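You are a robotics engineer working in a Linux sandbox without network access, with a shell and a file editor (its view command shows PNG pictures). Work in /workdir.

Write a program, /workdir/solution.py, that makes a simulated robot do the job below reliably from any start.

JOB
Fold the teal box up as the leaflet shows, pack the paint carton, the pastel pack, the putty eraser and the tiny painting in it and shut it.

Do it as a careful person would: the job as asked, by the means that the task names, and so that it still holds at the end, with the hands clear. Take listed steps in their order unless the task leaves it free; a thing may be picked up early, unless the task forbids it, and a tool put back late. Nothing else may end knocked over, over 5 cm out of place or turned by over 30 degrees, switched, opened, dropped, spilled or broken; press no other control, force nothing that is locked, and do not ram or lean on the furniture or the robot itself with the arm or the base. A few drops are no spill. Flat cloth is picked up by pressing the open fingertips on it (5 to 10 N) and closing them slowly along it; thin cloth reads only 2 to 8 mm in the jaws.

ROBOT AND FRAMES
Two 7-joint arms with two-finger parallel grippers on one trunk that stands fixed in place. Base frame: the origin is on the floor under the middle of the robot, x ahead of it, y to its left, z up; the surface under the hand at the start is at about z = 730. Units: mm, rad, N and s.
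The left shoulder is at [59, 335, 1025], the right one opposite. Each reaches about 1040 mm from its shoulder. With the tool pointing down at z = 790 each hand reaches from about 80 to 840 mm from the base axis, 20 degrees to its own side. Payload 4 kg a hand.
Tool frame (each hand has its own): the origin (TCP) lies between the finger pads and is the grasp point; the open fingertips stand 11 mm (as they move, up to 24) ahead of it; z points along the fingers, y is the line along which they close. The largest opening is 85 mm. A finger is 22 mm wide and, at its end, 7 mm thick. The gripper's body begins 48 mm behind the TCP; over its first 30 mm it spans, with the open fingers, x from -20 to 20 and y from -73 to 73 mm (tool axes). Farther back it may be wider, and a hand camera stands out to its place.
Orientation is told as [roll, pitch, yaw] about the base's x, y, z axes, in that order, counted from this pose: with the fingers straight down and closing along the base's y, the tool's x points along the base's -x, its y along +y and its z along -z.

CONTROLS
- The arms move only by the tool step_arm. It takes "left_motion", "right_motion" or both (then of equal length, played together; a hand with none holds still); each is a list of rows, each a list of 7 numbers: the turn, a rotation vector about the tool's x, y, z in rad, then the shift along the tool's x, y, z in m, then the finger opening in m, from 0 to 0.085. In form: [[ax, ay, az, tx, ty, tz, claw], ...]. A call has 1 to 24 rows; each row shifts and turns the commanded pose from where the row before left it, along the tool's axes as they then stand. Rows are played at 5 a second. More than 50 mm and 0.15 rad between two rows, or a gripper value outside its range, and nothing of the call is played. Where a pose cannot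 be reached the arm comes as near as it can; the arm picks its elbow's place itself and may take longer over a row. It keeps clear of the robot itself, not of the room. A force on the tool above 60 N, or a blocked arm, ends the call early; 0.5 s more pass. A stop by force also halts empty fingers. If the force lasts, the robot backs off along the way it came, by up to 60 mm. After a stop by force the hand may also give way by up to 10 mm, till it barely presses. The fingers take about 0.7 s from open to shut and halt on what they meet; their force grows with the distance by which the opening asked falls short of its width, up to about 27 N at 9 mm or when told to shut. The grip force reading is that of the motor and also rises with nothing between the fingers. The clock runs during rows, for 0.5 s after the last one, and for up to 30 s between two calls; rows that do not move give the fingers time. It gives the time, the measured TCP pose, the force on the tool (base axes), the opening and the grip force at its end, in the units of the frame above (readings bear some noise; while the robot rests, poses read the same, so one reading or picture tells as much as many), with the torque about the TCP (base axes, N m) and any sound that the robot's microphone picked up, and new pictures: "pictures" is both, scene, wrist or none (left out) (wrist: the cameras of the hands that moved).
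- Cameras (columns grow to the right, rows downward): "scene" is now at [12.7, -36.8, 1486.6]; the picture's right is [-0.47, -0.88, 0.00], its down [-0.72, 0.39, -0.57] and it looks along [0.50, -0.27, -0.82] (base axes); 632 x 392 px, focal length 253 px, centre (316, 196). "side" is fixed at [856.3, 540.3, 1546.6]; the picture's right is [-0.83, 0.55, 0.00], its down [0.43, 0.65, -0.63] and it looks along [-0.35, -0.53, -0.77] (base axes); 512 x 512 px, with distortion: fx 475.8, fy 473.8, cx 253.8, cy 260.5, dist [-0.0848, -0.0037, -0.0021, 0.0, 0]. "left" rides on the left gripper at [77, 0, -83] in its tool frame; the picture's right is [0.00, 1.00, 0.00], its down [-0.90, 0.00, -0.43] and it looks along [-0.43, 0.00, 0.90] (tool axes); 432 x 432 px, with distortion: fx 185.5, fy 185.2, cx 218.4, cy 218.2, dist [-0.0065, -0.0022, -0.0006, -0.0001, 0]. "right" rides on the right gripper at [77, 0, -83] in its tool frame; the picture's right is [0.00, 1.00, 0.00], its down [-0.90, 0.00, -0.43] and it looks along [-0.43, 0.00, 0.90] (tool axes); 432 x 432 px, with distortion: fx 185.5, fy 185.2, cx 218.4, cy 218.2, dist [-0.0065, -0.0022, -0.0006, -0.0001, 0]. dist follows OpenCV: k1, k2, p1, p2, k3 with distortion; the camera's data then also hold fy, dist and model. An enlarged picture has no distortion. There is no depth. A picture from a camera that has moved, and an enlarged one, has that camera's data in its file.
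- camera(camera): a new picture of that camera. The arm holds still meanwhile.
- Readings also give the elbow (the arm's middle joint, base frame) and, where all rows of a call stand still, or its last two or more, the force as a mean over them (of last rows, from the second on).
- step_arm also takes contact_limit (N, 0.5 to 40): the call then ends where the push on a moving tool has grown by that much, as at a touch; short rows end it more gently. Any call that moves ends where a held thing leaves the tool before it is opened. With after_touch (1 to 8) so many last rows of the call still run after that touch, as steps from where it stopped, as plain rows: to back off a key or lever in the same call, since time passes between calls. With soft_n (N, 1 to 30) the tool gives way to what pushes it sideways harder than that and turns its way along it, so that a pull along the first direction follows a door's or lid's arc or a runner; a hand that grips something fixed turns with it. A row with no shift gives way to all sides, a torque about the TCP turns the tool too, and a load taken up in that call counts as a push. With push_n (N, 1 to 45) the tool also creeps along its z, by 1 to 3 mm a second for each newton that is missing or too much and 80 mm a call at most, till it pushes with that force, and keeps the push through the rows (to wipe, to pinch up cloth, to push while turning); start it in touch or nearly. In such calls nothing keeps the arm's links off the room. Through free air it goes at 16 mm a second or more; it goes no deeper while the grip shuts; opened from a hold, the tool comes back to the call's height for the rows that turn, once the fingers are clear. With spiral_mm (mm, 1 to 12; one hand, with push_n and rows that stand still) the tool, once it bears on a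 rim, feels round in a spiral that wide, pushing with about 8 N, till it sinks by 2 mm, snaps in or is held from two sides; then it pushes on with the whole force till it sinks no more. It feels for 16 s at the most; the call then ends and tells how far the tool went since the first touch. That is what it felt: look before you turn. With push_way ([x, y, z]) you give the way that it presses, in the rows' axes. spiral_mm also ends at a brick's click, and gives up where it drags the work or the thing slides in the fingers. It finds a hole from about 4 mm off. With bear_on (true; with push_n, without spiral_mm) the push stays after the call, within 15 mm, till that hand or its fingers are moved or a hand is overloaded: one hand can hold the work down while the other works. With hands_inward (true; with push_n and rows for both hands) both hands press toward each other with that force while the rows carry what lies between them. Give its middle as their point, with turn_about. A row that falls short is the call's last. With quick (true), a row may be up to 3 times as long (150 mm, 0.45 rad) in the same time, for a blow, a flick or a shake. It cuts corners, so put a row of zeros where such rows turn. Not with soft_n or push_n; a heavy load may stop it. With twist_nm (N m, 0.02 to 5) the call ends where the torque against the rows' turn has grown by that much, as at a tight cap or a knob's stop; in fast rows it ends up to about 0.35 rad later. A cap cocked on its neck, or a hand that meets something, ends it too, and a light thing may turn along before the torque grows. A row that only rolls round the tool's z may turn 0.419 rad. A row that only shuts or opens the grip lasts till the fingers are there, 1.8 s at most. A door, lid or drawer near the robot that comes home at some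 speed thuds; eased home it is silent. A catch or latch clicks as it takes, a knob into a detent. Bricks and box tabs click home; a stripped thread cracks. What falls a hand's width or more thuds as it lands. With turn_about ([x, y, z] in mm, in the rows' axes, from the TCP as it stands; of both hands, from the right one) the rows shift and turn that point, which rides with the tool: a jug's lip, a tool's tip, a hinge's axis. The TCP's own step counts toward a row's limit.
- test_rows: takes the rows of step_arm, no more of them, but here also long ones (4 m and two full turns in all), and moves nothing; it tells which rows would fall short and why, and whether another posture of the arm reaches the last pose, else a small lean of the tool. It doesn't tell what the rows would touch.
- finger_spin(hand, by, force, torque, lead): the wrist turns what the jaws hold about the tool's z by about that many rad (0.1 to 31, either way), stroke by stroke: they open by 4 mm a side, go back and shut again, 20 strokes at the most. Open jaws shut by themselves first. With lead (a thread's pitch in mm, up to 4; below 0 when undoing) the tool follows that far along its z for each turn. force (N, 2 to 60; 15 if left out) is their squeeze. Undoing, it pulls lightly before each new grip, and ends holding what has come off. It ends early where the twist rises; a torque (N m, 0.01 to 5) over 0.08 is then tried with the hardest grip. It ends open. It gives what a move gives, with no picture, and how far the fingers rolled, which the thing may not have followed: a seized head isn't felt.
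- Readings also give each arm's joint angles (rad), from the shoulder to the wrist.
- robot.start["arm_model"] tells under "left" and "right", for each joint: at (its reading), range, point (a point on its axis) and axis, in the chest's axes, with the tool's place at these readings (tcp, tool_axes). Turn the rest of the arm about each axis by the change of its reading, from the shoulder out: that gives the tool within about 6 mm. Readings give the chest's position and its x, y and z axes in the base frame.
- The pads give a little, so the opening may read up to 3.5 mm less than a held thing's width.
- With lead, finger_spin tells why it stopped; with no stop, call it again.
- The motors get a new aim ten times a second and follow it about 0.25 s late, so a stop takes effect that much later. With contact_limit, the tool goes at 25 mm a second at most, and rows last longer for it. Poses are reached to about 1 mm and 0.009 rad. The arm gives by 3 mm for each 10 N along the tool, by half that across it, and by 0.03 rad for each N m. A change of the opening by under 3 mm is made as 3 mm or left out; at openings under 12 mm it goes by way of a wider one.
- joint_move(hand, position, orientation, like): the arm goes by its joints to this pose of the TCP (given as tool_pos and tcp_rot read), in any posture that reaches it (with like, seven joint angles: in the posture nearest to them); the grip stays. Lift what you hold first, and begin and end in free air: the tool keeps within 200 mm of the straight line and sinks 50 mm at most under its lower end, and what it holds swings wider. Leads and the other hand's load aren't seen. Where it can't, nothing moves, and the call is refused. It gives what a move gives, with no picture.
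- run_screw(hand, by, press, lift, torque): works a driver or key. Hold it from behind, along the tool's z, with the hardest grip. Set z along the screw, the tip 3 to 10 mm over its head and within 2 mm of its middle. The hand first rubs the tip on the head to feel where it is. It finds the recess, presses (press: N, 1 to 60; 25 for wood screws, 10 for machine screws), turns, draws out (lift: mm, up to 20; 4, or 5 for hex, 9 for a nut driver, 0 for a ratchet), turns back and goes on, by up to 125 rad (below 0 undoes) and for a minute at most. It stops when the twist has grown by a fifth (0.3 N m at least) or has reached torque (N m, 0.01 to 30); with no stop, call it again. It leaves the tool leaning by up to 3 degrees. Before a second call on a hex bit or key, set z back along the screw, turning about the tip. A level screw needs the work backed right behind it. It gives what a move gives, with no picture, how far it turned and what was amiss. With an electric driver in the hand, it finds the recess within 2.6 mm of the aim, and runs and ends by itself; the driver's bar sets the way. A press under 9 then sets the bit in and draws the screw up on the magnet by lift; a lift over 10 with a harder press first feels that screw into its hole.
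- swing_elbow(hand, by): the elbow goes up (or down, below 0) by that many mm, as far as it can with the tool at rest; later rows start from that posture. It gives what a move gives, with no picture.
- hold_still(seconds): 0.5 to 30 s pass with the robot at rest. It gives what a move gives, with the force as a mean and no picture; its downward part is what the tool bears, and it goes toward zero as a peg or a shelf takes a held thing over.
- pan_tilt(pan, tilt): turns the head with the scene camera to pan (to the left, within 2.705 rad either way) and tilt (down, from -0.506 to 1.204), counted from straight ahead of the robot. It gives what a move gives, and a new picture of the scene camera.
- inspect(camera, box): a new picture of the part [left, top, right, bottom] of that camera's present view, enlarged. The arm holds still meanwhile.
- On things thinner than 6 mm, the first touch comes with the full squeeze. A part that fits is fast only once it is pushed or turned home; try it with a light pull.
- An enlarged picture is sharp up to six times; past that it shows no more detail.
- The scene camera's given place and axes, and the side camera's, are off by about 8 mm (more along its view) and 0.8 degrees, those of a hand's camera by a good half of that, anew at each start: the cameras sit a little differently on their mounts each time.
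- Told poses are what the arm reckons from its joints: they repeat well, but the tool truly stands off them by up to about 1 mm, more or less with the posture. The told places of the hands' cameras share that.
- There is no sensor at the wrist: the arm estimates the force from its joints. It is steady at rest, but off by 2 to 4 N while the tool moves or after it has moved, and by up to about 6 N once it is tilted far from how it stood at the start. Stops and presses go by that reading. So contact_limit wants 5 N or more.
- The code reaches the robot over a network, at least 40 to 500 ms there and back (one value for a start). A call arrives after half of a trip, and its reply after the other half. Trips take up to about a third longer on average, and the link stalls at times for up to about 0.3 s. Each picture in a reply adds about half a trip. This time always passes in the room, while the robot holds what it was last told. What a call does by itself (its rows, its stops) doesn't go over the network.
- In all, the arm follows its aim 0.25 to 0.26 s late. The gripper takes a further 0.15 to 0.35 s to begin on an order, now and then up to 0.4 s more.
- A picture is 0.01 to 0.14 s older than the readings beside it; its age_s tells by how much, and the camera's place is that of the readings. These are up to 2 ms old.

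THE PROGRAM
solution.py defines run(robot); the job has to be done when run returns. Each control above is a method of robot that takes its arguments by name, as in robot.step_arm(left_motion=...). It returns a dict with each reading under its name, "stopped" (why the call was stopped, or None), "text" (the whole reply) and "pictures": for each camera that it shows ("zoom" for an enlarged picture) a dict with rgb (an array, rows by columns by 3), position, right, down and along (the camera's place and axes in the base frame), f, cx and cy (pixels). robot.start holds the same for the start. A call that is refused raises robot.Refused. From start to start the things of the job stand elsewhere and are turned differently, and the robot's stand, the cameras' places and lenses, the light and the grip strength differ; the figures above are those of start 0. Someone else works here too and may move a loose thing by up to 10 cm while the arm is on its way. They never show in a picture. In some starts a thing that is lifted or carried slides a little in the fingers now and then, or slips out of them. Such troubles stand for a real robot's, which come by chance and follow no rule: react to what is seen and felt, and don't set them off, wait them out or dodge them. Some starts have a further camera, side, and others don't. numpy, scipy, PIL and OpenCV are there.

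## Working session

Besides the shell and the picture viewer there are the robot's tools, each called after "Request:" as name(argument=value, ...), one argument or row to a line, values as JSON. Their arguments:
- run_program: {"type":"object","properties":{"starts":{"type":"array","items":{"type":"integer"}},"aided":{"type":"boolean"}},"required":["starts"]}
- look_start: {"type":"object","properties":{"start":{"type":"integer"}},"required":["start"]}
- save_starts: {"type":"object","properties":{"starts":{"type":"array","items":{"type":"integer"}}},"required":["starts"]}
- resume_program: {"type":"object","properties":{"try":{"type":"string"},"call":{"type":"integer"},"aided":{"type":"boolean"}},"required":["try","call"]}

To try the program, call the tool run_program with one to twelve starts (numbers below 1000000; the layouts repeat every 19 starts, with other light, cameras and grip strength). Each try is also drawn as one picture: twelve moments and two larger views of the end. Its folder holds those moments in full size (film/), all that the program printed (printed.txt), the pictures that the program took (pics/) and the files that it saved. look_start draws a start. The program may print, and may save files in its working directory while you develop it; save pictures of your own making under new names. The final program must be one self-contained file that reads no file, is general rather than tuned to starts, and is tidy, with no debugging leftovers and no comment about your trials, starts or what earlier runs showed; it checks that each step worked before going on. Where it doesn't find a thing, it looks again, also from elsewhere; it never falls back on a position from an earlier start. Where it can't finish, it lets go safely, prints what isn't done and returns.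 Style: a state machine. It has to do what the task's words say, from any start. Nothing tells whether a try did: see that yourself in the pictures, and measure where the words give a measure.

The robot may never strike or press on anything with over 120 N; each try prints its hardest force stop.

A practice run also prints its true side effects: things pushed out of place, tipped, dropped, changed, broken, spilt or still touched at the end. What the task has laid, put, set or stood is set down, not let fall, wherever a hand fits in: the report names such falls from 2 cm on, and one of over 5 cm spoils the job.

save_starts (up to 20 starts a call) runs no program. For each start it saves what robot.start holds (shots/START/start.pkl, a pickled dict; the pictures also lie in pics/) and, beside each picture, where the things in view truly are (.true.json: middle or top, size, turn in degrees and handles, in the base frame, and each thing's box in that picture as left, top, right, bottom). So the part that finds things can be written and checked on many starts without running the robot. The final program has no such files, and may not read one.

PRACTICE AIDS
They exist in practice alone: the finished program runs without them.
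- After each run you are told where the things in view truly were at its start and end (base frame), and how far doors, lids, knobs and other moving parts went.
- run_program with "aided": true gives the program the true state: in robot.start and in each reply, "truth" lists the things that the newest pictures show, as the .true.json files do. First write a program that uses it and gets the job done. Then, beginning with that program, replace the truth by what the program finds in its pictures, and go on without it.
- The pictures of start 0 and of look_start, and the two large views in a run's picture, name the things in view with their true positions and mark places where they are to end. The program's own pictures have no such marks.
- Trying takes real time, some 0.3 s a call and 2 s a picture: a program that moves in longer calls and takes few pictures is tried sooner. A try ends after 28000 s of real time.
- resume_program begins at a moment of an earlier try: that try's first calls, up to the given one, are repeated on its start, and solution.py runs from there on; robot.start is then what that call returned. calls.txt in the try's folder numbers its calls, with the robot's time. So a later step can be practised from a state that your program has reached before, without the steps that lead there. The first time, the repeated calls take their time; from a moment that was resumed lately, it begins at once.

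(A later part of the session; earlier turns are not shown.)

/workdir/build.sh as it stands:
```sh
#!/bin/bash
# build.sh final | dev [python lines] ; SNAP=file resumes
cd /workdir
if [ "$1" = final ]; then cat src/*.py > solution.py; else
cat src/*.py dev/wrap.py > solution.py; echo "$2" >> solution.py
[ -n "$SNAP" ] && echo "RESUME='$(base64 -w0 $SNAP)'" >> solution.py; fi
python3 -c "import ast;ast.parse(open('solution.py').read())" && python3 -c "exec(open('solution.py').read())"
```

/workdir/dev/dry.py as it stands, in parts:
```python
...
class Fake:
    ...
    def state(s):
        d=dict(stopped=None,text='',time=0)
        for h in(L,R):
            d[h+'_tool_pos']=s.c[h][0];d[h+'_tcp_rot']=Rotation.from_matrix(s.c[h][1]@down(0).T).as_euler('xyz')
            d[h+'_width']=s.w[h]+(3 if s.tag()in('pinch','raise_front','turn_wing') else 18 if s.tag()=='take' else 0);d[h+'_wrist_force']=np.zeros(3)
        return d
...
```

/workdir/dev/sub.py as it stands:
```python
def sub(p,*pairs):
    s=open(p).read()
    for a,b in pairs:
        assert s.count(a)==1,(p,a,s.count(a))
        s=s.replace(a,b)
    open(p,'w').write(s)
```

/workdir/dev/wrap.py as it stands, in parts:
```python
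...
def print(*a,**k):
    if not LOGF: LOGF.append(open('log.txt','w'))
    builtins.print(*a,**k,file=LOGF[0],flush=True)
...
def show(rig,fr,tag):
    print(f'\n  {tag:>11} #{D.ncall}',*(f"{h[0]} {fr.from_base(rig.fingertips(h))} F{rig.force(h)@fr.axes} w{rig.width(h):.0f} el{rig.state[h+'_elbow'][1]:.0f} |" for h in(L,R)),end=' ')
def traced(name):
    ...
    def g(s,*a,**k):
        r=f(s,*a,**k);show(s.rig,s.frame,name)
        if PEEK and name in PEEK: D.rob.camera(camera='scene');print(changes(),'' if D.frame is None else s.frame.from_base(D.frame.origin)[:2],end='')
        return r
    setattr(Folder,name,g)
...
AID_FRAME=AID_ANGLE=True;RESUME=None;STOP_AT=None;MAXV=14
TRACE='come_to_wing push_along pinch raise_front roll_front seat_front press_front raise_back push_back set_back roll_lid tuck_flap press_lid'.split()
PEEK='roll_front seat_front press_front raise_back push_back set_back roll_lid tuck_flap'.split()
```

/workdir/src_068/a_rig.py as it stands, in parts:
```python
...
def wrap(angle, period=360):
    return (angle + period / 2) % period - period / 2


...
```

```bash
cd /workdir; python3 - <<'E'
exec(open('dev/sub.py').read())
sub('dev/wrap.py',
("""        r=f(s,*a,**k);show(s.rig,s.frame,name)
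""","""        r=f(s,*a,**k);show(s.rig,s.frame,name)
        if 'wing' in name: print('q',*(f'{x:.2f}' for x in s.rig.state['left_joint angles']),end='')
"""),
("TRACE='come_to_wing push_along","TRACE='come_to_wing leave_wing push_along"))
E
./build.sh dev ""; ls runs | tail -12; ls runs/069_start144/*back_wall* runs/069_start137/*back_wall* runs/069_start135/*back_wall*; python3 -c "
for s in (135,137,139,134,144,138): print(s,s%19)"
```

```text
069_start138
069_start139
069_start144
070_start138
071_start138
072_start138
073_start138
074_start138
075_start138
076_start138
077_start137
078_start138
runs/069_start135/snap_0274_back_wall.bin
runs/069_start135/snap_0309_back_wall.bin
runs/069_start137/snap_0271_back_wall.bin
runs/069_start137/snap_0305_back_wall.bin
runs/069_start144/snap_0255_back_wall.bin
runs/069_start144/snap_0290_back_wall.bin
135 2
137 4
139 6
134 1
144 11
138 5
```

Request:
run_program(
  starts=[152,154,156,157,158,163],
  aided=true,
)

```text
start 152: the program ran to its end; ended at 1119 s after 418 calls; force stops 0; side effects: none; picture: runs/079_start152/film.png
truly, at the start (base frame, mm): teal box middle [501.0, 105.0, 731.0], turned -13.0 degrees; paint carton middle [368.0, -324.0, 740.0], turned 117.0 degrees; teal box inside top [501.0, 107.0, 733.0], turned -13.0 degrees; pastel pack middle [537.0, -263.0, 739.0], turned 101.0 degrees; putty eraser middle [642.0, -262.0, 738.0], turned -108.0 degrees; tiny painting middle [593.0, -140.0, 738.0], turned -158.0 degrees; teal box back wall middle [524.0, 208.0, 731.0], turned to -0.0 degrees (shut 90.0, open 0.0); teal box right back ear middle [646.0, 181.0, 731.0], turned to 0.0 degrees (shut 90.0, open 0.0); teal box left back ear middle [401.0, 235.0, 731.0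], turned to 0.0 degrees (shut 90.0, open 0.0); teal box lid middle [546.0, 307.0, 731.0], turned to 0.0 degrees (shut 90.0, open 0.0); teal box right side middle [624.0, 78.0, 731.0], turned to 0.0 degrees (shut 90.0, open 0.0); teal box left side middle [378.0, 132.0, 731.0], turned to 0.0 degrees (shut 90.0, open 0.0); teal box front wall middle [478.0, 2.0, 731.0], turned to -0.0 degrees (shut 90.0, open 0.0); teal box right lid wing middle [659.0, 285.0, 731.0], turned to 0.0 degrees (shut 90.0, open 0.0); teal box left lid wing middle [434.0, 335.0, 731.0], turned to 0.0 degrees (shut 90.0, open 0.0); teal box wall top middle [472.0, -25.0, 731.0], turned to -0.0 degrees (shut 90.0, open 0.0)
truly, at the end (base frame, mm): teal box middle [456.0, 134.0, 731.0], turned -1.0 degrees; paint carton middle [368.0, -324.0, 740.0], turned 117.0 degrees; teal box inside top [456.0, 135.0, 733.0], turned -1.0 degrees; pastel pack middle [537.0, -263.0, 739.0], turned 101.0 degrees; putty eraser middle [642.0, -262.0, 738.0], turned -108.0 degrees; tiny painting middle [593.0, -140.0, 738.0], turned -158.0 degrees; teal box wall top middle [454.0, 55.0, 780.0], turned to 87.4 degrees (shut 90.0, open 0.0); teal box front wall middle [453.0, 52.0, 756.0], turned to 89.4 degrees (shut 90.0, open 0.0); teal box inner wall middle [454.0, 59.0, 756.0], turned to 91.7 degrees (shut 90.0, open 0.0); teal box left front ear middle [381.0, 57.0, 756.0], turned to 89.6 degrees (shut 90.0, open 0.0); teal box right front ear middle [526.0, 54.0, 756.0], turned to 89.6 degrees (shut 90.0, open 0.0); teal box left side middle [354.0, 136.0, 756.0], turned to 89.1 degrees (shut 90.0, open 0.0); teal box right side middle [557.0, 131.0, 756.0], turned to 89.1 degrees (shut 90.0, open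 0.0); teal box left back ear middle [383.0, 215.0, 756.0], turned to 87.7 degrees (shut 90.0, open 0.0); teal box right back ear middle [532.0, 212.0, 756.0], turned to 86.3 degrees (shut 90.0, open 0.0); teal box lid flap middle [463.0, 415.0, 809.0], turned to 44.0 degrees (shut 90.0, open 0.0)
truly, parts that move: teal box back wall turns from 90 (shut) to 0 (open) degrees: -0 at the start, -0.8 to 90.7 on the way, 9.6 at the end; teal box right back ear turns from 90 (shut) to 0 (open) degrees: 0 at the start, -17.7 to 147.3 on the way, 86.3 at the end; teal box left back ear turns from 90 (shut) to 0 (open) degrees: 0 at the start, -27.9 to 147.6 on the way, 87.7 at the end; teal box lid turns from 90 (shut) to 0 (open) degrees: 0 at the start, -0.4 to 14.9 on the way, 10.2 at the end; teal box right side turns from 90 (shut) to 0 (open) degrees: 0 at the start, 0 to 142.4 on the way, 89.1 at the end; teal box left side turns from 90 (shut) to 0 (open) degrees: 0 at the start, 0 to 146.5 on the way, 89.1 at the end; teal box front wall turns from 90 (shut) to 0 (open) degrees: -0 at the start, -0.1 to 90.6 on the way, 89.4 at the end; teal box right lid wing turns from 90 (shut) to 0 (open) degrees: 0 at the start, -0.6 to 97.7 on the way, 56.9 at the end
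END wings #418 t1119 BW=9 RBE=86 LBE=88 LID=-0 RS=89 LS=89 FW=89 RWg=0 LWg=0 WT=87 FL=47 IW=92 RFE=90 LFE=90 | survey1 place2 sides5 front_ears3 front_wall3 roll1 tabs1 back_ears3 flap2 back_wall2 wing_room1 wings13 | stops 0  GIVEUP the step 'wings' keeps failing

start 154: the program ran to its end; ended at 1121 s after 448 calls; force stops 0; side effects: none; picture: runs/079_start154/film.png
truly, at the start (base frame, mm): teal box middle [421.0, -7.0, 731.0], turned 25.0 degrees; paint carton middle [366.0, -389.0, 740.0], turned 125.0 degrees; teal box inside top [420.0, -6.0, 733.0], turned 25.0 degrees; pastel pack middle [494.0, -445.0, 739.0], turned 76.0 degrees; putty eraser middle [522.0, -294.0, 738.0], turned -139.0 degrees; tiny painting middle [671.0, -292.0, 738.0], turned -116.0 degrees; teal box right side middle [535.0, 47.0, 731.0], turned to 0.0 degrees (shut 90.0, open 0.0); teal box back wall middle [376.0, 88.0, 731.0], turned to -0.0 degrees (shut 90.0, open 0.0); teal box right back ear middle [489.0, 142.0, 731.0], turned to 0.0 degrees (shut 90.0, open 0.0); teal box front wall middle [466.0, -103.0, 731.0], turned to -0.0 degrees (shut 90.0, open 0.0); teal box right front ear middle [581.0, -50.0, 731.0], turned to -0.0 degrees (shut 90.0, open 0.0); teal box wall top middle [478.0, -127.0, 731.0], turned to -0.0 degrees (shut 90.0, open 0.0); teal box left side middle [308.0, -61.0, 731.0], turned to 0.0 degrees (shut 90.0, open 0.0); teal box inner wall middle [490.0, -152.0, 731.0], turned to -0.0 degrees (shut 90.0, open 0.0); box leaflet middle [723.0, 19.0, 863.0], turned -84.0 degrees; teal box left back ear middle [263.0, 34.0, 731.0], turned to 0.0 degrees (shut 90.0, open 0.0)
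truly, at the end (base frame, mm): teal box middle [406.0, 174.0, 731.0], turned -1.0 degrees; teal box inside top [406.0, 176.0, 733.0], turned -1.0 degrees; pastel pack middle [408.0, 153.0, 742.0], turned 89.0 degrees; putty eraser middle [407.0, 216.0, 741.0], turned 180.0 degrees; tiny painting middle [465.0, 175.0, 741.0], turned -91.0 degrees; teal box wall top middle [405.0, 95.0, 780.0], turned to 87.5 degrees (shut 90.0, open 0.0); teal box front wall middle [405.0, 92.0, 756.0], turned to 89.4 degrees (shut 90.0, open 0.0); teal box inner wall middle [405.0, 99.0, 756.0], turned to 91.7 degrees (shut 90.0, open 0.0); teal box lid flap middle [405.0, 104.0, 757.0], turned to 85.9 degrees (shut 90.0, open 0.0); teal box right front ear middle [478.0, 95.0, 756.0], turned to 89.6 degrees (shut 90.0, open 0.0); teal box left front ear middle [333.0, 96.0, 756.0], turned to 89.6 degrees (shut 90.0, open 0.0); teal box lid middle [406.0, 181.0, 778.0], turned to 93.7 degrees (shut 90.0, open 0.0); teal box right side middle [508.0, 173.0, 756.0], turned to 89.4 degrees (shut 90.0, open 0.0); teal box right lid wing middle [503.0, 177.0, 759.0], turned to 90.3 degrees (shut 90.0, open 0.0); teal box left side middle [304.0, 175.0, 756.0], turned to 89.4 degrees (shut 90.0, open 0.0); teal box left lid wing middle [309.0, 179.0, 759.0], turned to 88.8 degrees (shut 90.0, open 0.0)
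truly, parts that move: teal box right side turns from 90 (shut) to 0 (open) degrees: 0 at the start, -0.1 to 140.7 on the way, 89.4 at the end; teal box back wall turns from 90 (shut) to 0 (open) degrees: -0 at the start, -1.3 to 90.9 on the way, 87.4 at the end; teal box right back ear turns from 90 (shut) to 0 (open) degrees: 0 at the start, -12.9 to 148.3 on the way, 89.4 at the end; teal box front wall turns from 90 (shut) to 0 (open) degrees: -0 at the start, -0.2 to 90.6 on the way, 89.4 at the end; teal box right front ear turns from 90 (shut) to 0 (open) degrees: -0 at the start, -12.9 to 144.8 on the way, 89.6 at the end; teal box wall top turns from 90 (shut) to 0 (open) degrees: -0 at the start, -0 to 90.5 on the way, 87.5 at the end; teal box left side turns from 90 (shut) to 0 (open) degrees: 0 at the start, -0.1 to 147.4 on the way, 89.4 at the end; teal box inner wall turns from 90 (shut) to 0 (open) degrees: -0 at the start, -0 to 123.8 on the way, 91.7 at the end
END done #448 t1121 RS=89 BW=87 RBE=89 FW=89 RFE=90 WT=88 LS=89 IW=92 LBE=89 RWg=90 LFE=90 FL=86 LID=94 LWg=89 | survey1 place3 sides5 front_ears3 front_wall3 roll1 tabs1 back_ears3 flap2 back_wall2 wing_room1 wings5 pack5 pick4 put4 shut1 | stops 0

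start 156: the program ran to its end; ended at 1147 s after 437 calls; force stops 0; side effects: none; picture: runs/079_start156/film.png
truly, at the start (base frame, mm): teal box middle [599.0, 22.0, 731.0], turned 12.0 degrees; paint carton middle [458.0, -424.0, 740.0], turned -99.0 degrees; teal box inside top [599.0, 23.0, 733.0], turned 12.0 degrees; pastel pack middle [464.0, -272.0, 739.0], turned 24.0 degrees; putty eraser middle [353.0, -44.0, 738.0], turned -130.0 degrees; tiny painting middle [599.0, -314.0, 738.0], turned 40.0 degrees; teal box left side middle [476.0, -5.0, 731.0], turned to 0.0 degrees (shut 90.0, open 0.0); teal box left back ear middle [454.0, 98.0, 731.0], turned to 0.0 degrees (shut 90.0, open 0.0); teal box left front ear middle [499.0, -110.0, 731.0], turned to -0.0 degrees (shut 90.0, open 0.0); teal box left lid wing middle [442.0, 202.0, 731.0], turned to 0.0 degrees (shut 90.0, open 0.0); teal box back wall middle [577.0, 125.0, 731.0], turned to -0.0 degrees (shut 90.0, open 0.0); teal box front wall middle [621.0, -82.0, 731.0], turned to -0.0 degrees (shut 90.0, open 0.0); teal box inner wall middle [632.0, -135.0, 731.0], turned to 0.0 degrees (shut 90.0, open 0.0); teal box wall top middle [627.0, -109.0, 731.0], turned to -0.0 degrees (shut 90.0, open 0.0); teal box lid middle [556.0, 223.0, 731.0], turned to 0.0 degrees (shut 90.0, open 0.0)
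truly, at the end (base frame, mm): teal box middle [491.0, 116.0, 731.0], turned -1.0 degrees; paint carton middle [436.0, 116.0, 743.0], turned 89.0 degrees; teal box inside top [491.0, 118.0, 733.0], turned -1.0 degrees; pastel pack middle [495.0, 96.0, 742.0], turned -90.0 degrees; putty eraser middle [494.0, 158.0, 741.0], turned 179.0 degrees; tiny painting middle [548.0, 115.0, 741.0], turned 89.0 degrees; teal box wall top middle [490.0, 38.0, 780.0], turned to 86.2 degrees (shut 90.0, open 0.0); teal box front wall middle [490.0, 34.0, 756.0], turned to 89.4 degrees (shut 90.0, open 0.0); teal box inner wall middle [490.0, 42.0, 756.0], turned to 92.9 degrees (shut 90.0, open 0.0); teal box lid flap middle [490.0, 46.0, 757.0], turned to 86.0 degrees (shut 90.0, open 0.0); teal box right front ear middle [562.0, 37.0, 756.0], turned to 89.6 degrees (shut 90.0, open 0.0); teal box left front ear middle [417.0, 39.0, 756.0], turned to 89.6 degrees (shut 90.0, open 0.0); teal box lid middle [491.0, 123.0, 778.0], turned to 93.6 degrees (shut 90.0, open 0.0); teal box right side middle [592.0, 115.0, 756.0], turned to 89.4 degrees (shut 90.0, open 0.0); teal box right lid wing middle [588.0, 119.0, 760.0], turned to 89.4 degrees (shut 90.0, open 0.0); teal box left lid wing middle [394.0, 122.0, 760.0], turned to 89.5 degrees (shut 90.0, open 0.0)
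truly, parts that move: teal box left side turns from 90 (shut) to 0 (open) degrees: 0 at the start, 0 to 147.2 on the way, 89.4 at the end; teal box left back ear turns from 90 (shut) to 0 (open) degrees: 0 at the start, -30.2 to 147.4 on the way, 89.4 at the end; teal box left front ear turns from 90 (shut) to 0 (open) degrees: -0 at the start, -30.2 to 145 on the way, 89.6 at the end; teal box left lid wing turns from 90 (shut) to 0 (open) degrees: 0 at the start, 0 to 150.8 on the way, 89.5 at the end; teal box back wall turns from 90 (shut) to 0 (open) degrees: -0 at the start, -1.2 to 90.5 on the way, 87.4 at the end; teal box front wall turns from 90 (shut) to 0 (open) degrees: -0 at the start, -0.1 to 90.7 on the way, 89.4 at the end; teal box inner wall turns from 90 (shut) to 0 (open) degrees: 0 at the start, 0 to 124.6 on the way, 92.9 at the end; teal box wall top turns from 90 (shut) to 0 (open) degrees: -0 at the start, -0 to 89.3 on the way, 86.2 at the end
END done #437 t1147 LS=89 LBE=89 LFE=90 LWg=90 BW=87 FW=89 IW=93 WT=86 LID=94 FL=86 RWg=89 RBE=89 RS=89 RFE=90 | survey1 place2 sides5 front_ears3 front_wall3 roll1 tabs1 back_ears3 flap2 back_wall2 wing_room1 wings5 pack5 pick4 put4 shut1 | stops 0

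start 157: the program ran to its end; ended at 1315 s after 474 calls; force stops 0; side effects: none; picture: runs/079_start157/film.png
truly, at the start (base frame, mm): teal box middle [590.0, -10.0, 731.0], turned -4.0 degrees; paint carton middle [646.0, -318.0, 740.0], turned 36.0 degrees; teal box inside top [590.0, -9.0, 733.0], turned -4.0 degrees; pastel pack middle [550.0, -450.0, 739.0], turned 19.0 degrees; putty eraser middle [789.0, -275.0, 738.0], turned 154.0 degrees; tiny painting middle [781.0, -464.0, 738.0], turned -92.0 degrees; teal box left side middle [465.0, -2.0, 731.0], turned to 0.0 degrees (shut 90.0, open 0.0); teal box left front ear middle [458.0, -109.0, 731.0], turned to -0.0 degrees (shut 90.0, open 0.0); teal box left back ear middle [471.0, 103.0, 731.0], turned to 0.0 degrees (shut 90.0, open 0.0); teal box front wall middle [583.0, -116.0, 731.0], turned to -0.0 degrees (shut 90.0, open 0.0); teal box wall top middle [581.0, -143.0, 731.0], turned to -0.0 degrees (shut 90.0, open 0.0); teal box back wall middle [597.0, 95.0, 731.0], turned to -0.0 degrees (shut 90.0, open 0.0); teal box left lid wing middle [488.0, 206.0, 731.0], turned to 0.0 degrees (shut 90.0, open 0.0); teal box inner wall middle [580.0, -170.0, 731.0], turned to 0.0 degrees (shut 90.0, open 0.0); teal box lid middle [603.0, 196.0, 731.0], turned to 0.0 degrees (shut 90.0, open 0.0); teal box right side middle [715.0, -18.0, 731.0], turned to 0.0 degrees (shut 90.0, open 0.0)
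truly, at the end (base frame, mm): teal box middle [548.0, 74.0, 731.0], turned -1.0 degrees; paint carton middle [492.0, 76.0, 743.0], turned -92.0 degrees; teal box inside top [548.0, 76.0, 733.0], turned -1.0 degrees; pastel pack middle [548.0, 55.0, 742.0], turned -91.0 degrees; putty eraser middle [551.0, 118.0, 741.0], turned 178.0 degrees; tiny painting middle [605.0, 73.0, 741.0], turned -91.0 degrees; teal box wall top middle [546.0, -4.0, 780.0], turned to 86.9 degrees (shut 90.0, open 0.0); teal box front wall middle [546.0, -7.0, 756.0], turned to 89.4 degrees (shut 90.0, open 0.0); teal box inner wall middle [546.0, 0.0, 756.0], turned to 92.2 degrees (shut 90.0, open 0.0); teal box lid flap middle [546.0, 4.0, 758.0], turned to 86.4 degrees (shut 90.0, open 0.0); teal box right front ear middle [619.0, -6.0, 756.0], turned to 89.6 degrees (shut 90.0, open 0.0); teal box left front ear middle [474.0, -2.0, 756.0], turned to 89.6 degrees (shut 90.0, open 0.0); teal box lid middle [548.0, 82.0, 779.0], turned to 93.2 degrees (shut 90.0, open 0.0); teal box right lid wing middle [646.0, 77.0, 760.0], turned to 87.7 degrees (shut 90.0, open 0.0); teal box right side middle [650.0, 72.0, 756.0], turned to 89.3 degrees (shut 90.0, open 0.0); teal box left lid wing middle [451.0, 81.0, 760.0], turned to 88.7 degrees (shut 90.0, open 0.0)
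truly, parts that move: teal box left side turns from 90 (shut) to 0 (open) degrees: 0 at the start, 0 to 146.6 on the way, 89.3 at the end; teal box left front ear turns from 90 (shut) to 0 (open) degrees: -0 at the start, -27.9 to 144.7 on the way, 89.6 at the end; teal box left back ear turns from 90 (shut) to 0 (open) degrees: 0 at the start, -27.9 to 147.8 on the way, 89.4 at the end; teal box front wall turns from 90 (shut) to 0 (open) degrees: -0 at the start, -0.2 to 90.6 on the way, 89.4 at the end; teal box wall top turns from 90 (shut) to 0 (open) degrees: -0 at the start, -0 to 89.6 on the way, 86.9 at the end; teal box back wall turns from 90 (shut) to 0 (open) degrees: -0 at the start, -1.1 to 90.5 on the way, 87.4 at the end; teal box left lid wing turns from 90 (shut) to 0 (open) degrees: 0 at the start, 0 to 149.5 on the way, 88.7 at the end; teal box inner wall turns from 90 (shut) to 0 (open) degrees: 0 at the start, 0 to 123.1 on the way, 92.2 at the end
END done #474 t1315 LS=89 LFE=90 LBE=89 FW=89 WT=87 BW=87 LWg=89 IW=92 LID=93 RS=89 FL=86 RWg=88 RBE=89 RFE=90 | survey1 place2 sides5 front_ears3 front_wall3 roll1 tabs1 back_ears3 flap2 back_wall2 wing_room1 wings5 pack7 pick8 put5 search1 shut1 | stops 1

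start 158: the program ran to its end; ended at 1205 s after 442 calls; force stops 0; side effects: none; picture: runs/079_start158/film.png
truly, at the start (base frame, mm): teal box middle [396.0, 131.0, 731.0], turned -35.0 degrees; paint carton middle [427.0, -140.0, 740.0], turned -109.0 degrees; teal box inside top [397.0, 132.0, 733.0], turned -35.0 degrees; pastel pack middle [340.0, -249.0, 739.0], turned 49.0 degrees; putty eraser middle [524.0, -224.0, 738.0], turned 142.0 degrees; tiny painting middle [444.0, -316.0, 738.0], turned -167.0 degrees; teal box right side middle [499.0, 58.0, 731.0], turned to 0.0 degrees (shut 90.0, open 0.0); teal box right front ear middle [437.0, -29.0, 731.0], turned to -0.0 degrees (shut 90.0, open 0.0); teal box front wall middle [335.0, 44.0, 731.0], turned to -0.0 degrees (shut 90.0, open 0.0); teal box right back ear middle [559.0, 145.0, 731.0], turned to 0.0 degrees (shut 90.0, open 0.0); box leaflet middle [714.0, -3.0, 863.0], turned -99.0 degrees; teal box wall top middle [319.0, 22.0, 731.0], turned to -0.0 degrees (shut 90.0, open 0.0); teal box back wall middle [457.0, 217.0, 731.0], turned to -0.0 degrees (shut 90.0, open 0.0); teal box inner wall middle [304.0, 0.0, 731.0], turned to 0.0 degrees (shut 90.0, open 0.0); teal box left side middle [293.0, 203.0, 731.0], turned to 0.0 degrees (shut 90.0, open 0.0); teal box left front ear middle [232.0, 115.0, 731.0], turned to -0.0 degrees (shut 90.0, open 0.0)
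truly, at the end (base frame, mm): teal box middle [405.0, 130.0, 731.0], turned -12.0 degrees; paint carton middle [350.0, 141.0, 743.0], turned -103.0 degrees; teal box inside top [406.0, 132.0, 733.0], turned -12.0 degrees; pastel pack middle [402.0, 110.0, 742.0], turned 78.0 degrees; putty eraser middle [417.0, 171.0, 741.0], turned 167.0 degrees; tiny painting middle [462.0, 118.0, 741.0], turned -102.0 degrees; teal box wall top middle [389.0, 53.0, 780.0], turned to 87.1 degrees (shut 90.0, open 0.0); teal box right front ear middle [460.0, 38.0, 756.0], turned to 89.6 degrees (shut 90.0, open 0.0); teal box front wall middle [388.0, 50.0, 756.0], turned to 89.4 degrees (shut 90.0, open 0.0); teal box inner wall middle [390.0, 57.0, 756.0], turned to 92.0 degrees (shut 90.0, open 0.0); teal box lid flap middle [390.0, 61.0, 758.0], turned to 86.4 degrees (shut 90.0, open 0.0); teal box left front ear middle [318.0, 69.0, 756.0], turned to 89.6 degrees (shut 90.0, open 0.0); teal box lid middle [407.0, 137.0, 779.0], turned to 93.2 degrees (shut 90.0, open 0.0); teal box right side middle [505.0, 108.0, 756.0], turned to 89.3 degrees (shut 90.0, open 0.0); teal box right lid wing middle [501.0, 114.0, 760.0], turned to 90.0 degrees (shut 90.0, open 0.0); box leaflet middle [714.0, -3.0, 863.0], turned -99.0 degrees
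truly, parts that move: teal box right side turns from 90 (shut) to 0 (open) degrees: 0 at the start, 0 to 141.1 on the way, 89.3 at the end; teal box right front ear turns from 90 (shut) to 0 (open) degrees: -0 at the start, -13.7 to 143.6 on the way, 89.6 at the end; teal box front wall turns from 90 (shut) to 0 (open) degrees: -0 at the start, -0.1 to 90.7 on the way, 89.4 at the end; teal box right back ear turns from 90 (shut) to 0 (open) degrees: 0 at the start, -13.7 to 147.9 on the way, 89.4 at the end; teal box wall top turns from 90 (shut) to 0 (open) degrees: -0 at the start, -0 to 89.5 on the way, 87.1 at the end; teal box back wall turns from 90 (shut) to 0 (open) degrees: -0 at the start, -1.3 to 90.7 on the way, 87.4 at the end; teal box inner wall turns from 90 (shut) to 0 (open) degrees: 0 at the start, 0 to 123.4 on the way, 92 at the end; teal box left side turns from 90 (shut) to 0 (open) degrees: 0 at the start, 0 to 146.8 on the way, 89.1 at the end
END done #442 t1205 RS=89 RFE=90 FW=89 RBE=89 WT=87 BW=87 IW=92 LS=89 LFE=90 LWg=90 FL=86 LID=93 LBE=89 RWg=90 | survey1 place2 sides6 front_ears3 front_wall3 roll1 tabs1 back_ears3 flap2 back_wall2 wing_room1 wings5 pack5 pick4 put4 shut1 | stops 0

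start 163: the program ran to its end; ended at 1153 s after 471 calls; force stops 0; side effects: none; picture: runs/079_start163/film.png
truly, at the start (base frame, mm): teal box middle [397.0, 15.0, 731.0], turned -2.0 degrees; paint carton middle [353.0, -354.0, 740.0], turned -177.0 degrees; teal box inside top [397.0, 17.0, 733.0], turned -2.0 degrees; pastel pack middle [300.0, -237.0, 739.0], turned 62.0 degrees; putty eraser middle [406.0, -223.0, 738.0], turned -170.0 degrees; tiny painting middle [624.0, -404.0, 738.0], turned 60.0 degrees; box leaflet middle [679.0, -93.0, 863.0], turned -94.0 degrees; teal box right side middle [523.0, 10.0, 731.0], turned to 0.0 degrees (shut 90.0, open 0.0); teal box right front ear middle [518.0, -97.0, 731.0], turned to -0.0 degrees (shut 90.0, open 0.0); teal box front wall middle [393.0, -91.0, 731.0], turned to -0.0 degrees (shut 90.0, open 0.0); teal box right back ear middle [526.0, 115.0, 731.0], turned to 0.0 degrees (shut 90.0, open 0.0); teal box wall top middle [392.0, -118.0, 731.0], turned to -0.0 degrees (shut 90.0, open 0.0); teal box inner wall middle [391.0, -145.0, 731.0], turned to -0.0 degrees (shut 90.0, open 0.0); teal box back wall middle [401.0, 121.0, 731.0], turned to -0.0 degrees (shut 90.0, open 0.0); teal box right lid wing middle [520.0, 220.0, 731.0], turned to 0.0 degrees (shut 90.0, open 0.0); teal box left side middle [271.0, 20.0, 731.0], turned to 0.0 degrees (shut 90.0, open 0.0)
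truly, at the end (base frame, mm): teal box middle [360.0, 194.0, 731.0], turned -1.0 degrees; paint carton middle [302.0, 195.0, 743.0], turned 88.0 degrees; teal box inside top [360.0, 196.0, 733.0], turned -1.0 degrees; pastel pack middle [358.0, 174.0, 742.0], turned 89.0 degrees; putty eraser middle [361.0, 236.0, 741.0], turned 179.0 degrees; tiny painting middle [419.0, 193.0, 741.0], turned 89.0 degrees; teal box wall top middle [359.0, 116.0, 780.0], turned to 86.2 degrees (shut 90.0, open 0.0); teal box front wall middle [358.0, 112.0, 756.0], turned to 89.4 degrees (shut 90.0, open 0.0); teal box inner wall middle [359.0, 119.0, 756.0], turned to 93.7 degrees (shut 90.0, open 0.0); teal box lid flap middle [359.0, 124.0, 753.0], turned to 83.8 degrees (shut 90.0, open 0.0); teal box right front ear middle [431.0, 114.0, 756.0], turned to 89.6 degrees (shut 90.0, open 0.0); teal box left front ear middle [286.0, 117.0, 756.0], turned to 89.6 degrees (shut 90.0, open 0.0); teal box lid middle [360.0, 201.0, 776.0], turned to 95.0 degrees (shut 90.0, open 0.0); box leaflet middle [679.0, -93.0, 863.0], turned -94.0 degrees; teal box right side middle [462.0, 192.0, 756.0], turned to 89.6 degrees (shut 90.0, open 0.0); teal box right lid wing middle [457.0, 197.0, 758.0], turned to 90.3 degrees (shut 90.0, open 0.0)
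truly, parts that move: teal box right side turns from 90 (shut) to 0 (open) degrees: 0 at the start, 0 to 143.1 on the way, 89.6 at the end; teal box right front ear turns from 90 (shut) to 0 (open) degrees: -0 at the start, -19.6 to 143 on the way, 89.6 at the end; teal box front wall turns from 90 (shut) to 0 (open) degrees: -0 at the start, -0.1 to 90.6 on the way, 89.4 at the end; teal box right back ear turns from 90 (shut) to 0 (open) degrees: 0 at the start, -19.6 to 146.4 on the way, 89.5 at the end; teal box wall top turns from 90 (shut) to 0 (open) degrees: -0 at the start, -0 to 90 on the way, 86.2 at the end; teal box inner wall turns from 90 (shut) to 0 (open) degrees: -0 at the start, -0 to 123.9 on the way, 93.7 at the end; teal box back wall turns from 90 (shut) to 0 (open) degrees: -0 at the start, -1.1 to 90.7 on the way, 87.5 at the end; teal box right lid wing turns from 90 (shut) to 0 (open) degrees: 0 at the start, -0.2 to 154.1 on the way, 90.3 at the end
END done #471 t1152 RS=90 RFE=90 FW=89 RBE=90 WT=86 IW=94 BW=88 RWg=90 LS=89 FL=84 LID=95 LWg=90 LBE=89 LFE=90 | survey1 place2 sides5 front_ears3 front_wall3 roll1 tabs1 back_ears3 flap2 back_wall2 wing_room1 wings6 pack7 pick7 put5 shut1 | stops 0
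```

```bash
cd /workdir; sed -n '/== flap/,$p' runs/079_start152/log.txt | cut -c1-260 | head -80
```

```text
== flap #226 t553
  #232 sh 0.93 mv [-1.2 -2.4] err [0.6 0.4] 0.2 |  |
  #236 sh 0.90 mv [-0.3  0.2] err [0.4 0.3] 0.2 |  |
   lift (4.7,0.2 F0,2) (-1.3,-0.1 F6,5) (-1.9,0.0 F10,3) (-2.5,0.3 F15,2) (-3.7,0.4 F17,1) (-4.5,0.2 F19,1) (-43.9,35.6 F3,7)
  #247 sh 0.85 mv [ 1.2 -1.7] err [0.8 0.4] 0.2 | FL=46 | FL 44/46
== flap #247 t589
== back_wall #247 t589
  #254 sh 0.76 mv [-2.5 -2.2] err [-0.9  0.1] 0.1 |  |
  #258 sh 0.80 mv [0.5 0.3] err [-0.5  0.4] 0.1 |  |
        pinch #261 l [ -0.6 282.3  12.4] F[-0.   2.7  0.9] w3 el497 | r [  0.1 -24.6   7.6] F[-4.  -1.9 29.4] w86 el-52 | 
   raise_back #266 l [  0.6 255.4 167.2] F[-0.2 -0.7 -0.6] w60 el477 | r [  0.2 -24.3   7.6] F[-3.8 -1.6 29.2] w86 el-51 | FL=48 [ 0.5 -0.4]
    push_back #272 l [-1.3 83.2 58.6] F[1.1 3.7 1.6] w0 el576 | r [  0.7 -26.9   7.4] F[-3.7 -5.8 30.3] w86 el-52 | BW=87 RBE=89 LID=4 [ 1.7 -4.1]
     set_back #276 l [ -0.6 339.8 150.1] F[ 1.1  0.6 -0.9] w0 el528 | r [  0.9 -26.8   7.4] F[-3.6 -5.5 29.9] w86 el-52 | BW=43 [ 1.8 -3.8]
  #283 sh 0.77 mv [ 0.9 -6.1] err [ 0.4 -2.1] -0.0 | LID=0 | BW 34/43? LID 15/0
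== back_wall #283 t677
== wing_room #283 t677
   push_along #286 l [ -8.8 406.5 258.6] F[0.3 0.5 1.6] w85 el472 | r [  0.9 -45.5  61.3] F[-1.2  0.6 -0.4] w85 el-89 | 
== wings #286 t686
  #289 sh 0.78 mv [-1.7  0.2] err [-0.8 -0.4] -0.3 | RBE=87 | BW 28/43?
  #293 sh 0.58 mv [0.3 0.3] err [-0.6 -0.2] 0.2 | BW=41 |
  come_to_wing #296 l [123.7 204.2 100. ] F[0.9 2.3 0.7] w45 el526 | r [ -0.2 -24.7   7.7] F[-2.8 -0.8 39.5] w86 el-38 | q -0.51 1.22 -0.41 0.84 -0.27 1.69 0.44
   leave_wing #302 l [124.8 239.2 252.1] F[-0.7  0.1 -0.2] w40 el411 | r [ -0.5 -24.4   7.7] F[-2.8 -0.4 38.4] w86 el-38 | q -0.33 0.59 -0.44 1.23 0.24 1.36 0.91
  #304 sh 0.68 mv [-0.1  0.9] err [-0.4  0.3] 0.3 | BW=39 | BW 24/39 RWg 37/0?
== wings #304 t738
  come_to_wing #306 l [118.8 200.6 104. ] F[0.2 0.5 0.1] w45 el538 | r [ -0.5 -25.2   7.7] F[-3.1 -0.5 39. ] w86 el-38 | q -0.57 1.12 -0.55 1.03 -0.11 1.49 0.99
   leave_wing #312 l [125.7 252.5 250. ] F[ 0.1 -1.5  0.2] w40 el419 | r [ -1.6 -24.5   7.5] F[-3.4 -0.1 38.8] w86 el-38 | q -0.36 0.61 -0.45 1.22 0.26 1.37 0.91
  #314 sh 0.67 mv [-0.6  0.8] err [-0.7  0.2] 0.4 | BW=34 | BW 18/34 RWg 32/0?
== wings #314 t777
  come_to_wing #316 l [119.4 211.5  88.6] F[0.5 1.8 0.4] w45 el561 | r [ -0.9 -25.4   7.4] F[-3.2 -0.  38.2] w86 el-38 | q -0.61 1.22 -0.55 0.94 -0.16 1.58 0.98
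   leave_wing #322 l [125.4 269.6 249.6] F[-0.3 -0.7  1.1] w40 el427 | r [ -1.1 -25.4   7.4] F[-3.7 -0.  38.6] w86 el-39 | q -0.40 0.61 -0.45 1.22 0.25 1.38 0.91
  #324 sh 0.62 mv [-0.4  0.2] err [-0.5  0.5] 0.4 | BW=14 | BW 29/14 RWg -2/0?
== wings #324 t817
  come_to_wing #327 l [125.6 210.9 105.2] F[2.3 9.9 7.3] w48 el531 | r [ -0.5 -25.6   7.3] F[-3.4  0.  38.4] w86 el-39 | q -0.53 1.19 -0.41 0.88 -0.25 1.66 0.40
   leave_wing #330 l [152.1 268.  250.7] F[ 0.3 -0.   0.2] w40 el401 | r [ -0.2 -25.5   7.4] F[-3.  -0.1 38.5] w86 el-39 | q -0.27 0.63 -0.24 1.13 0.14 1.40 0.25
  #333 sh 0.72 mv [ 0.8 -0.4] err [-0.3 -0. ] 0.4 |  | BW 28/13 RWg 76/0?
== wings #333 t841
  come_to_wing #336 l [143.6 196.1  99.6] F[1.2 1.5 0.4] w40 el552 | r [ -0.8 -25.2   7.5] F[-2.9 -0.2 38.4] w86 el-39 | q -0.63 1.08 -0.46 1.18 -0.34 1.31 0.51
   leave_wing #342 l [130.6 246.2 250.2] F[ 0.9 -0.7 -0.6] w62 el392 | r [ -0.6 -25.2   7.5] F[-2.7 -0.3 38.5] w86 el-39 | q -0.25 0.58 -0.25 1.24 0.14 1.34 0.20
  #345 sh 0.68 mv [0.2 1. ] err [-0.7  1.4] 0.7 | BW=9 | BW 29/9 RWg 94/0?
== wings #345 t884
  come_to_wing #347 l [-124.8  205.1  102.3] F[ 0.6  0.3 -1.1] w45 el741 | r [ -0.6 -26.2   7.4] F[-3.2 -1.  39.9] w86 el-39 | q -1.76 1.53 -1.60 2.31 0.94 0.91 2.67
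   leave_wing #350 l [-145.2  253.8  250.9] F[ 0.1  0.5 -2.5] w40 el716 | r [ -0.6 -26.4   7.6] F[-3.1 -1.  39.6] w86 el-39 | q -1.87 1.34 -1.97 2.08 0.52 1.25 2.75
  #352 sh 0.67 mv [ 0.3 -0.9] err [-0.4  0.5] 0.2 |  | BW 28/9 LWg 76/0?
== wings #352 t900
  come_to_wing #354 l [-142.5  197.4   99.9] F[ 0.9  2.  -0.1] w40 el750 | r [ -0.6 -25.5   7.6] F[-2.7 -0.8 39.5] w86 el-39 | q -1.59 1.55 -1.63 2.17 0.83 1.16 2.70
   leave_wing #360 l [-124.7  234.2  250.5] F[ 0.9  1.7 -2. ] w62 el733 | r [ -0.5 -25.4   7.5] F[-2.5 -0.8 39.2] w86 el-39 | q -1.73 1.36 -1.97 2.06 0.57 1.24 2.65
  #362 sh 0.66 mv [0.3 0.1] err [-0.5  0.6] 0.2 |  | BW 29/9 LWg 78/0?
== wings #362 t935
  come_to_wing #364 l [-143.9  195.4  100.1] F[ 1.4  1.8 -0.4] w40 el750 | r [ -0.9 -25.5   7.5] F[-2.9 -0.8 39. ] w86 el-40 | q -1.59 1.53 -1.62 2.17 0.82 1.13 2.71
   leave_wing #370 l [-125.3  233.   250.5] F[ 1.1  0.3 -2.1] w62 el731 | r [ -0.8 -25.5   7.5] F[-2.7 -0.9 39. ] w86 el-40 | q -1.74 1.35 -1.97 2.07 0.56 1.22 2.67
  #372 sh 0.63 mv [-0.2 -0. ] err [-0.9  0.6] 0.4 |  | BW 28/9 LWg 79/0?
== wings #372 t970
  come_to_wing #374 l [-143.7  196.5  100.4] F[-0.   1.6  1.1] w40 el749 | r [ -0.6 -25.6   7.6] F[-2.9 -0.7 39. ] w87 el-40 | q -1.60 1.52 -1.61 2.17 0.81 1.13 2.72
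   leave_wing #380 l [-125.6  233.9  251.5] F[ 1.2 -0.1 -2.8] w62 el730 | r [ -0.6 -25.6   7.6] F[-2.4 -0.6 38.8] w87 el-40 | q -1.75 1.34 -1.96 2.07 0.55 1.22 2.68
  #382 sh 0.69 mv [ 0.6 -0.3] err [-0.3  0.2] 0.5 |  | BW 28/9 LWg 78/0?
== wings #382 t1005
  come_to_wing #384 l [-143.4  196.8   99.3] F[ 1.5  1.2 -0.8] w40 el750 | r [ -1.2 -25.2   7.6] F[-2.5 -0.8 38.7] w87 el-40 | q -1.59 1.54 -1.61 2.17 0.82 1.13 2.70
   leave_wing #390 l [-125.1  233.8  250.4] F[ 0.7  1.5 -1.9] w62 el731 | r [ -1.2 -25.2   7.5] F[-2.3 -0.4 38.1] w87 el-40 | q -1.74 1.35 -1.97 2.07 0.56 1.22 2.66
  #392 sh 0.63 mv [ 0.5 -0. ] err [0.2 0.2] 0.4 |  | BW 28/9 LWg 76/0?
== wings #392 t1040
  come_to_wing #394 l [-143.   196.5   99.4] F[0.7 2.5 0.9] w40 el751 | r [ -1.7 -25.2   7.5] F[-2.7 -0.5 38.6] w87 el-40 | q -1.59 1.58 -1.65 2.17 0.84 1.17 2.67
   leave_wing #400 l [-124.8  234.3  250. ] F[ 0.7  0.2 -2.2] w63 el735 | r [ -1.7 -25.2   7.4] F[-2.7 -0.3 38.4] w87 el-40 | q -1.72 1.38 -1.99 2.06 0.59 1.24 2.63
  #402 sh 0.72 mv [-0.5 -0.1] err [-0.5  0.1] 0.6 |  | BW 28/9 LWg 79/0?
== wings #402 t1075
  come_to_wing #404 l [-143.6  196.3   99.5] F[1.1 2.2 0.9] w40 el750 | r [ -1.3 -25.    7.4] F[-2.5 -1.1 39.2] w87 el-40 | q -1.59 1.56 -1.64 2.18 0.84 1.16 2.66
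   leave_wing #410 l [-125.3  232.9  251.2] F[ 1.1  0.8 -1.5] w62 el734 | r [ -1.4 -25.    7.5] F[-2.1 -0.8 38.9] w87 el-40 | q -1.73 1.37 -1.99 2.07 0.58 1.23 2.62
  #412 sh 0.56 mv [1.3 0.6] err [0.8 0.5] 0.3 |  | BW 28/9 LWg 75/0?
== wings #412 t1110
GIVEUP the step 'wings' keeps failing

END wings #418 t1119 BW=9 RBE=86 LBE=88 LID=-0 RS=89 LS=89 FW=89 RWg=0 LWg=0 WT=87 FL=47 IW=92 RFE=90 LFE=90
```

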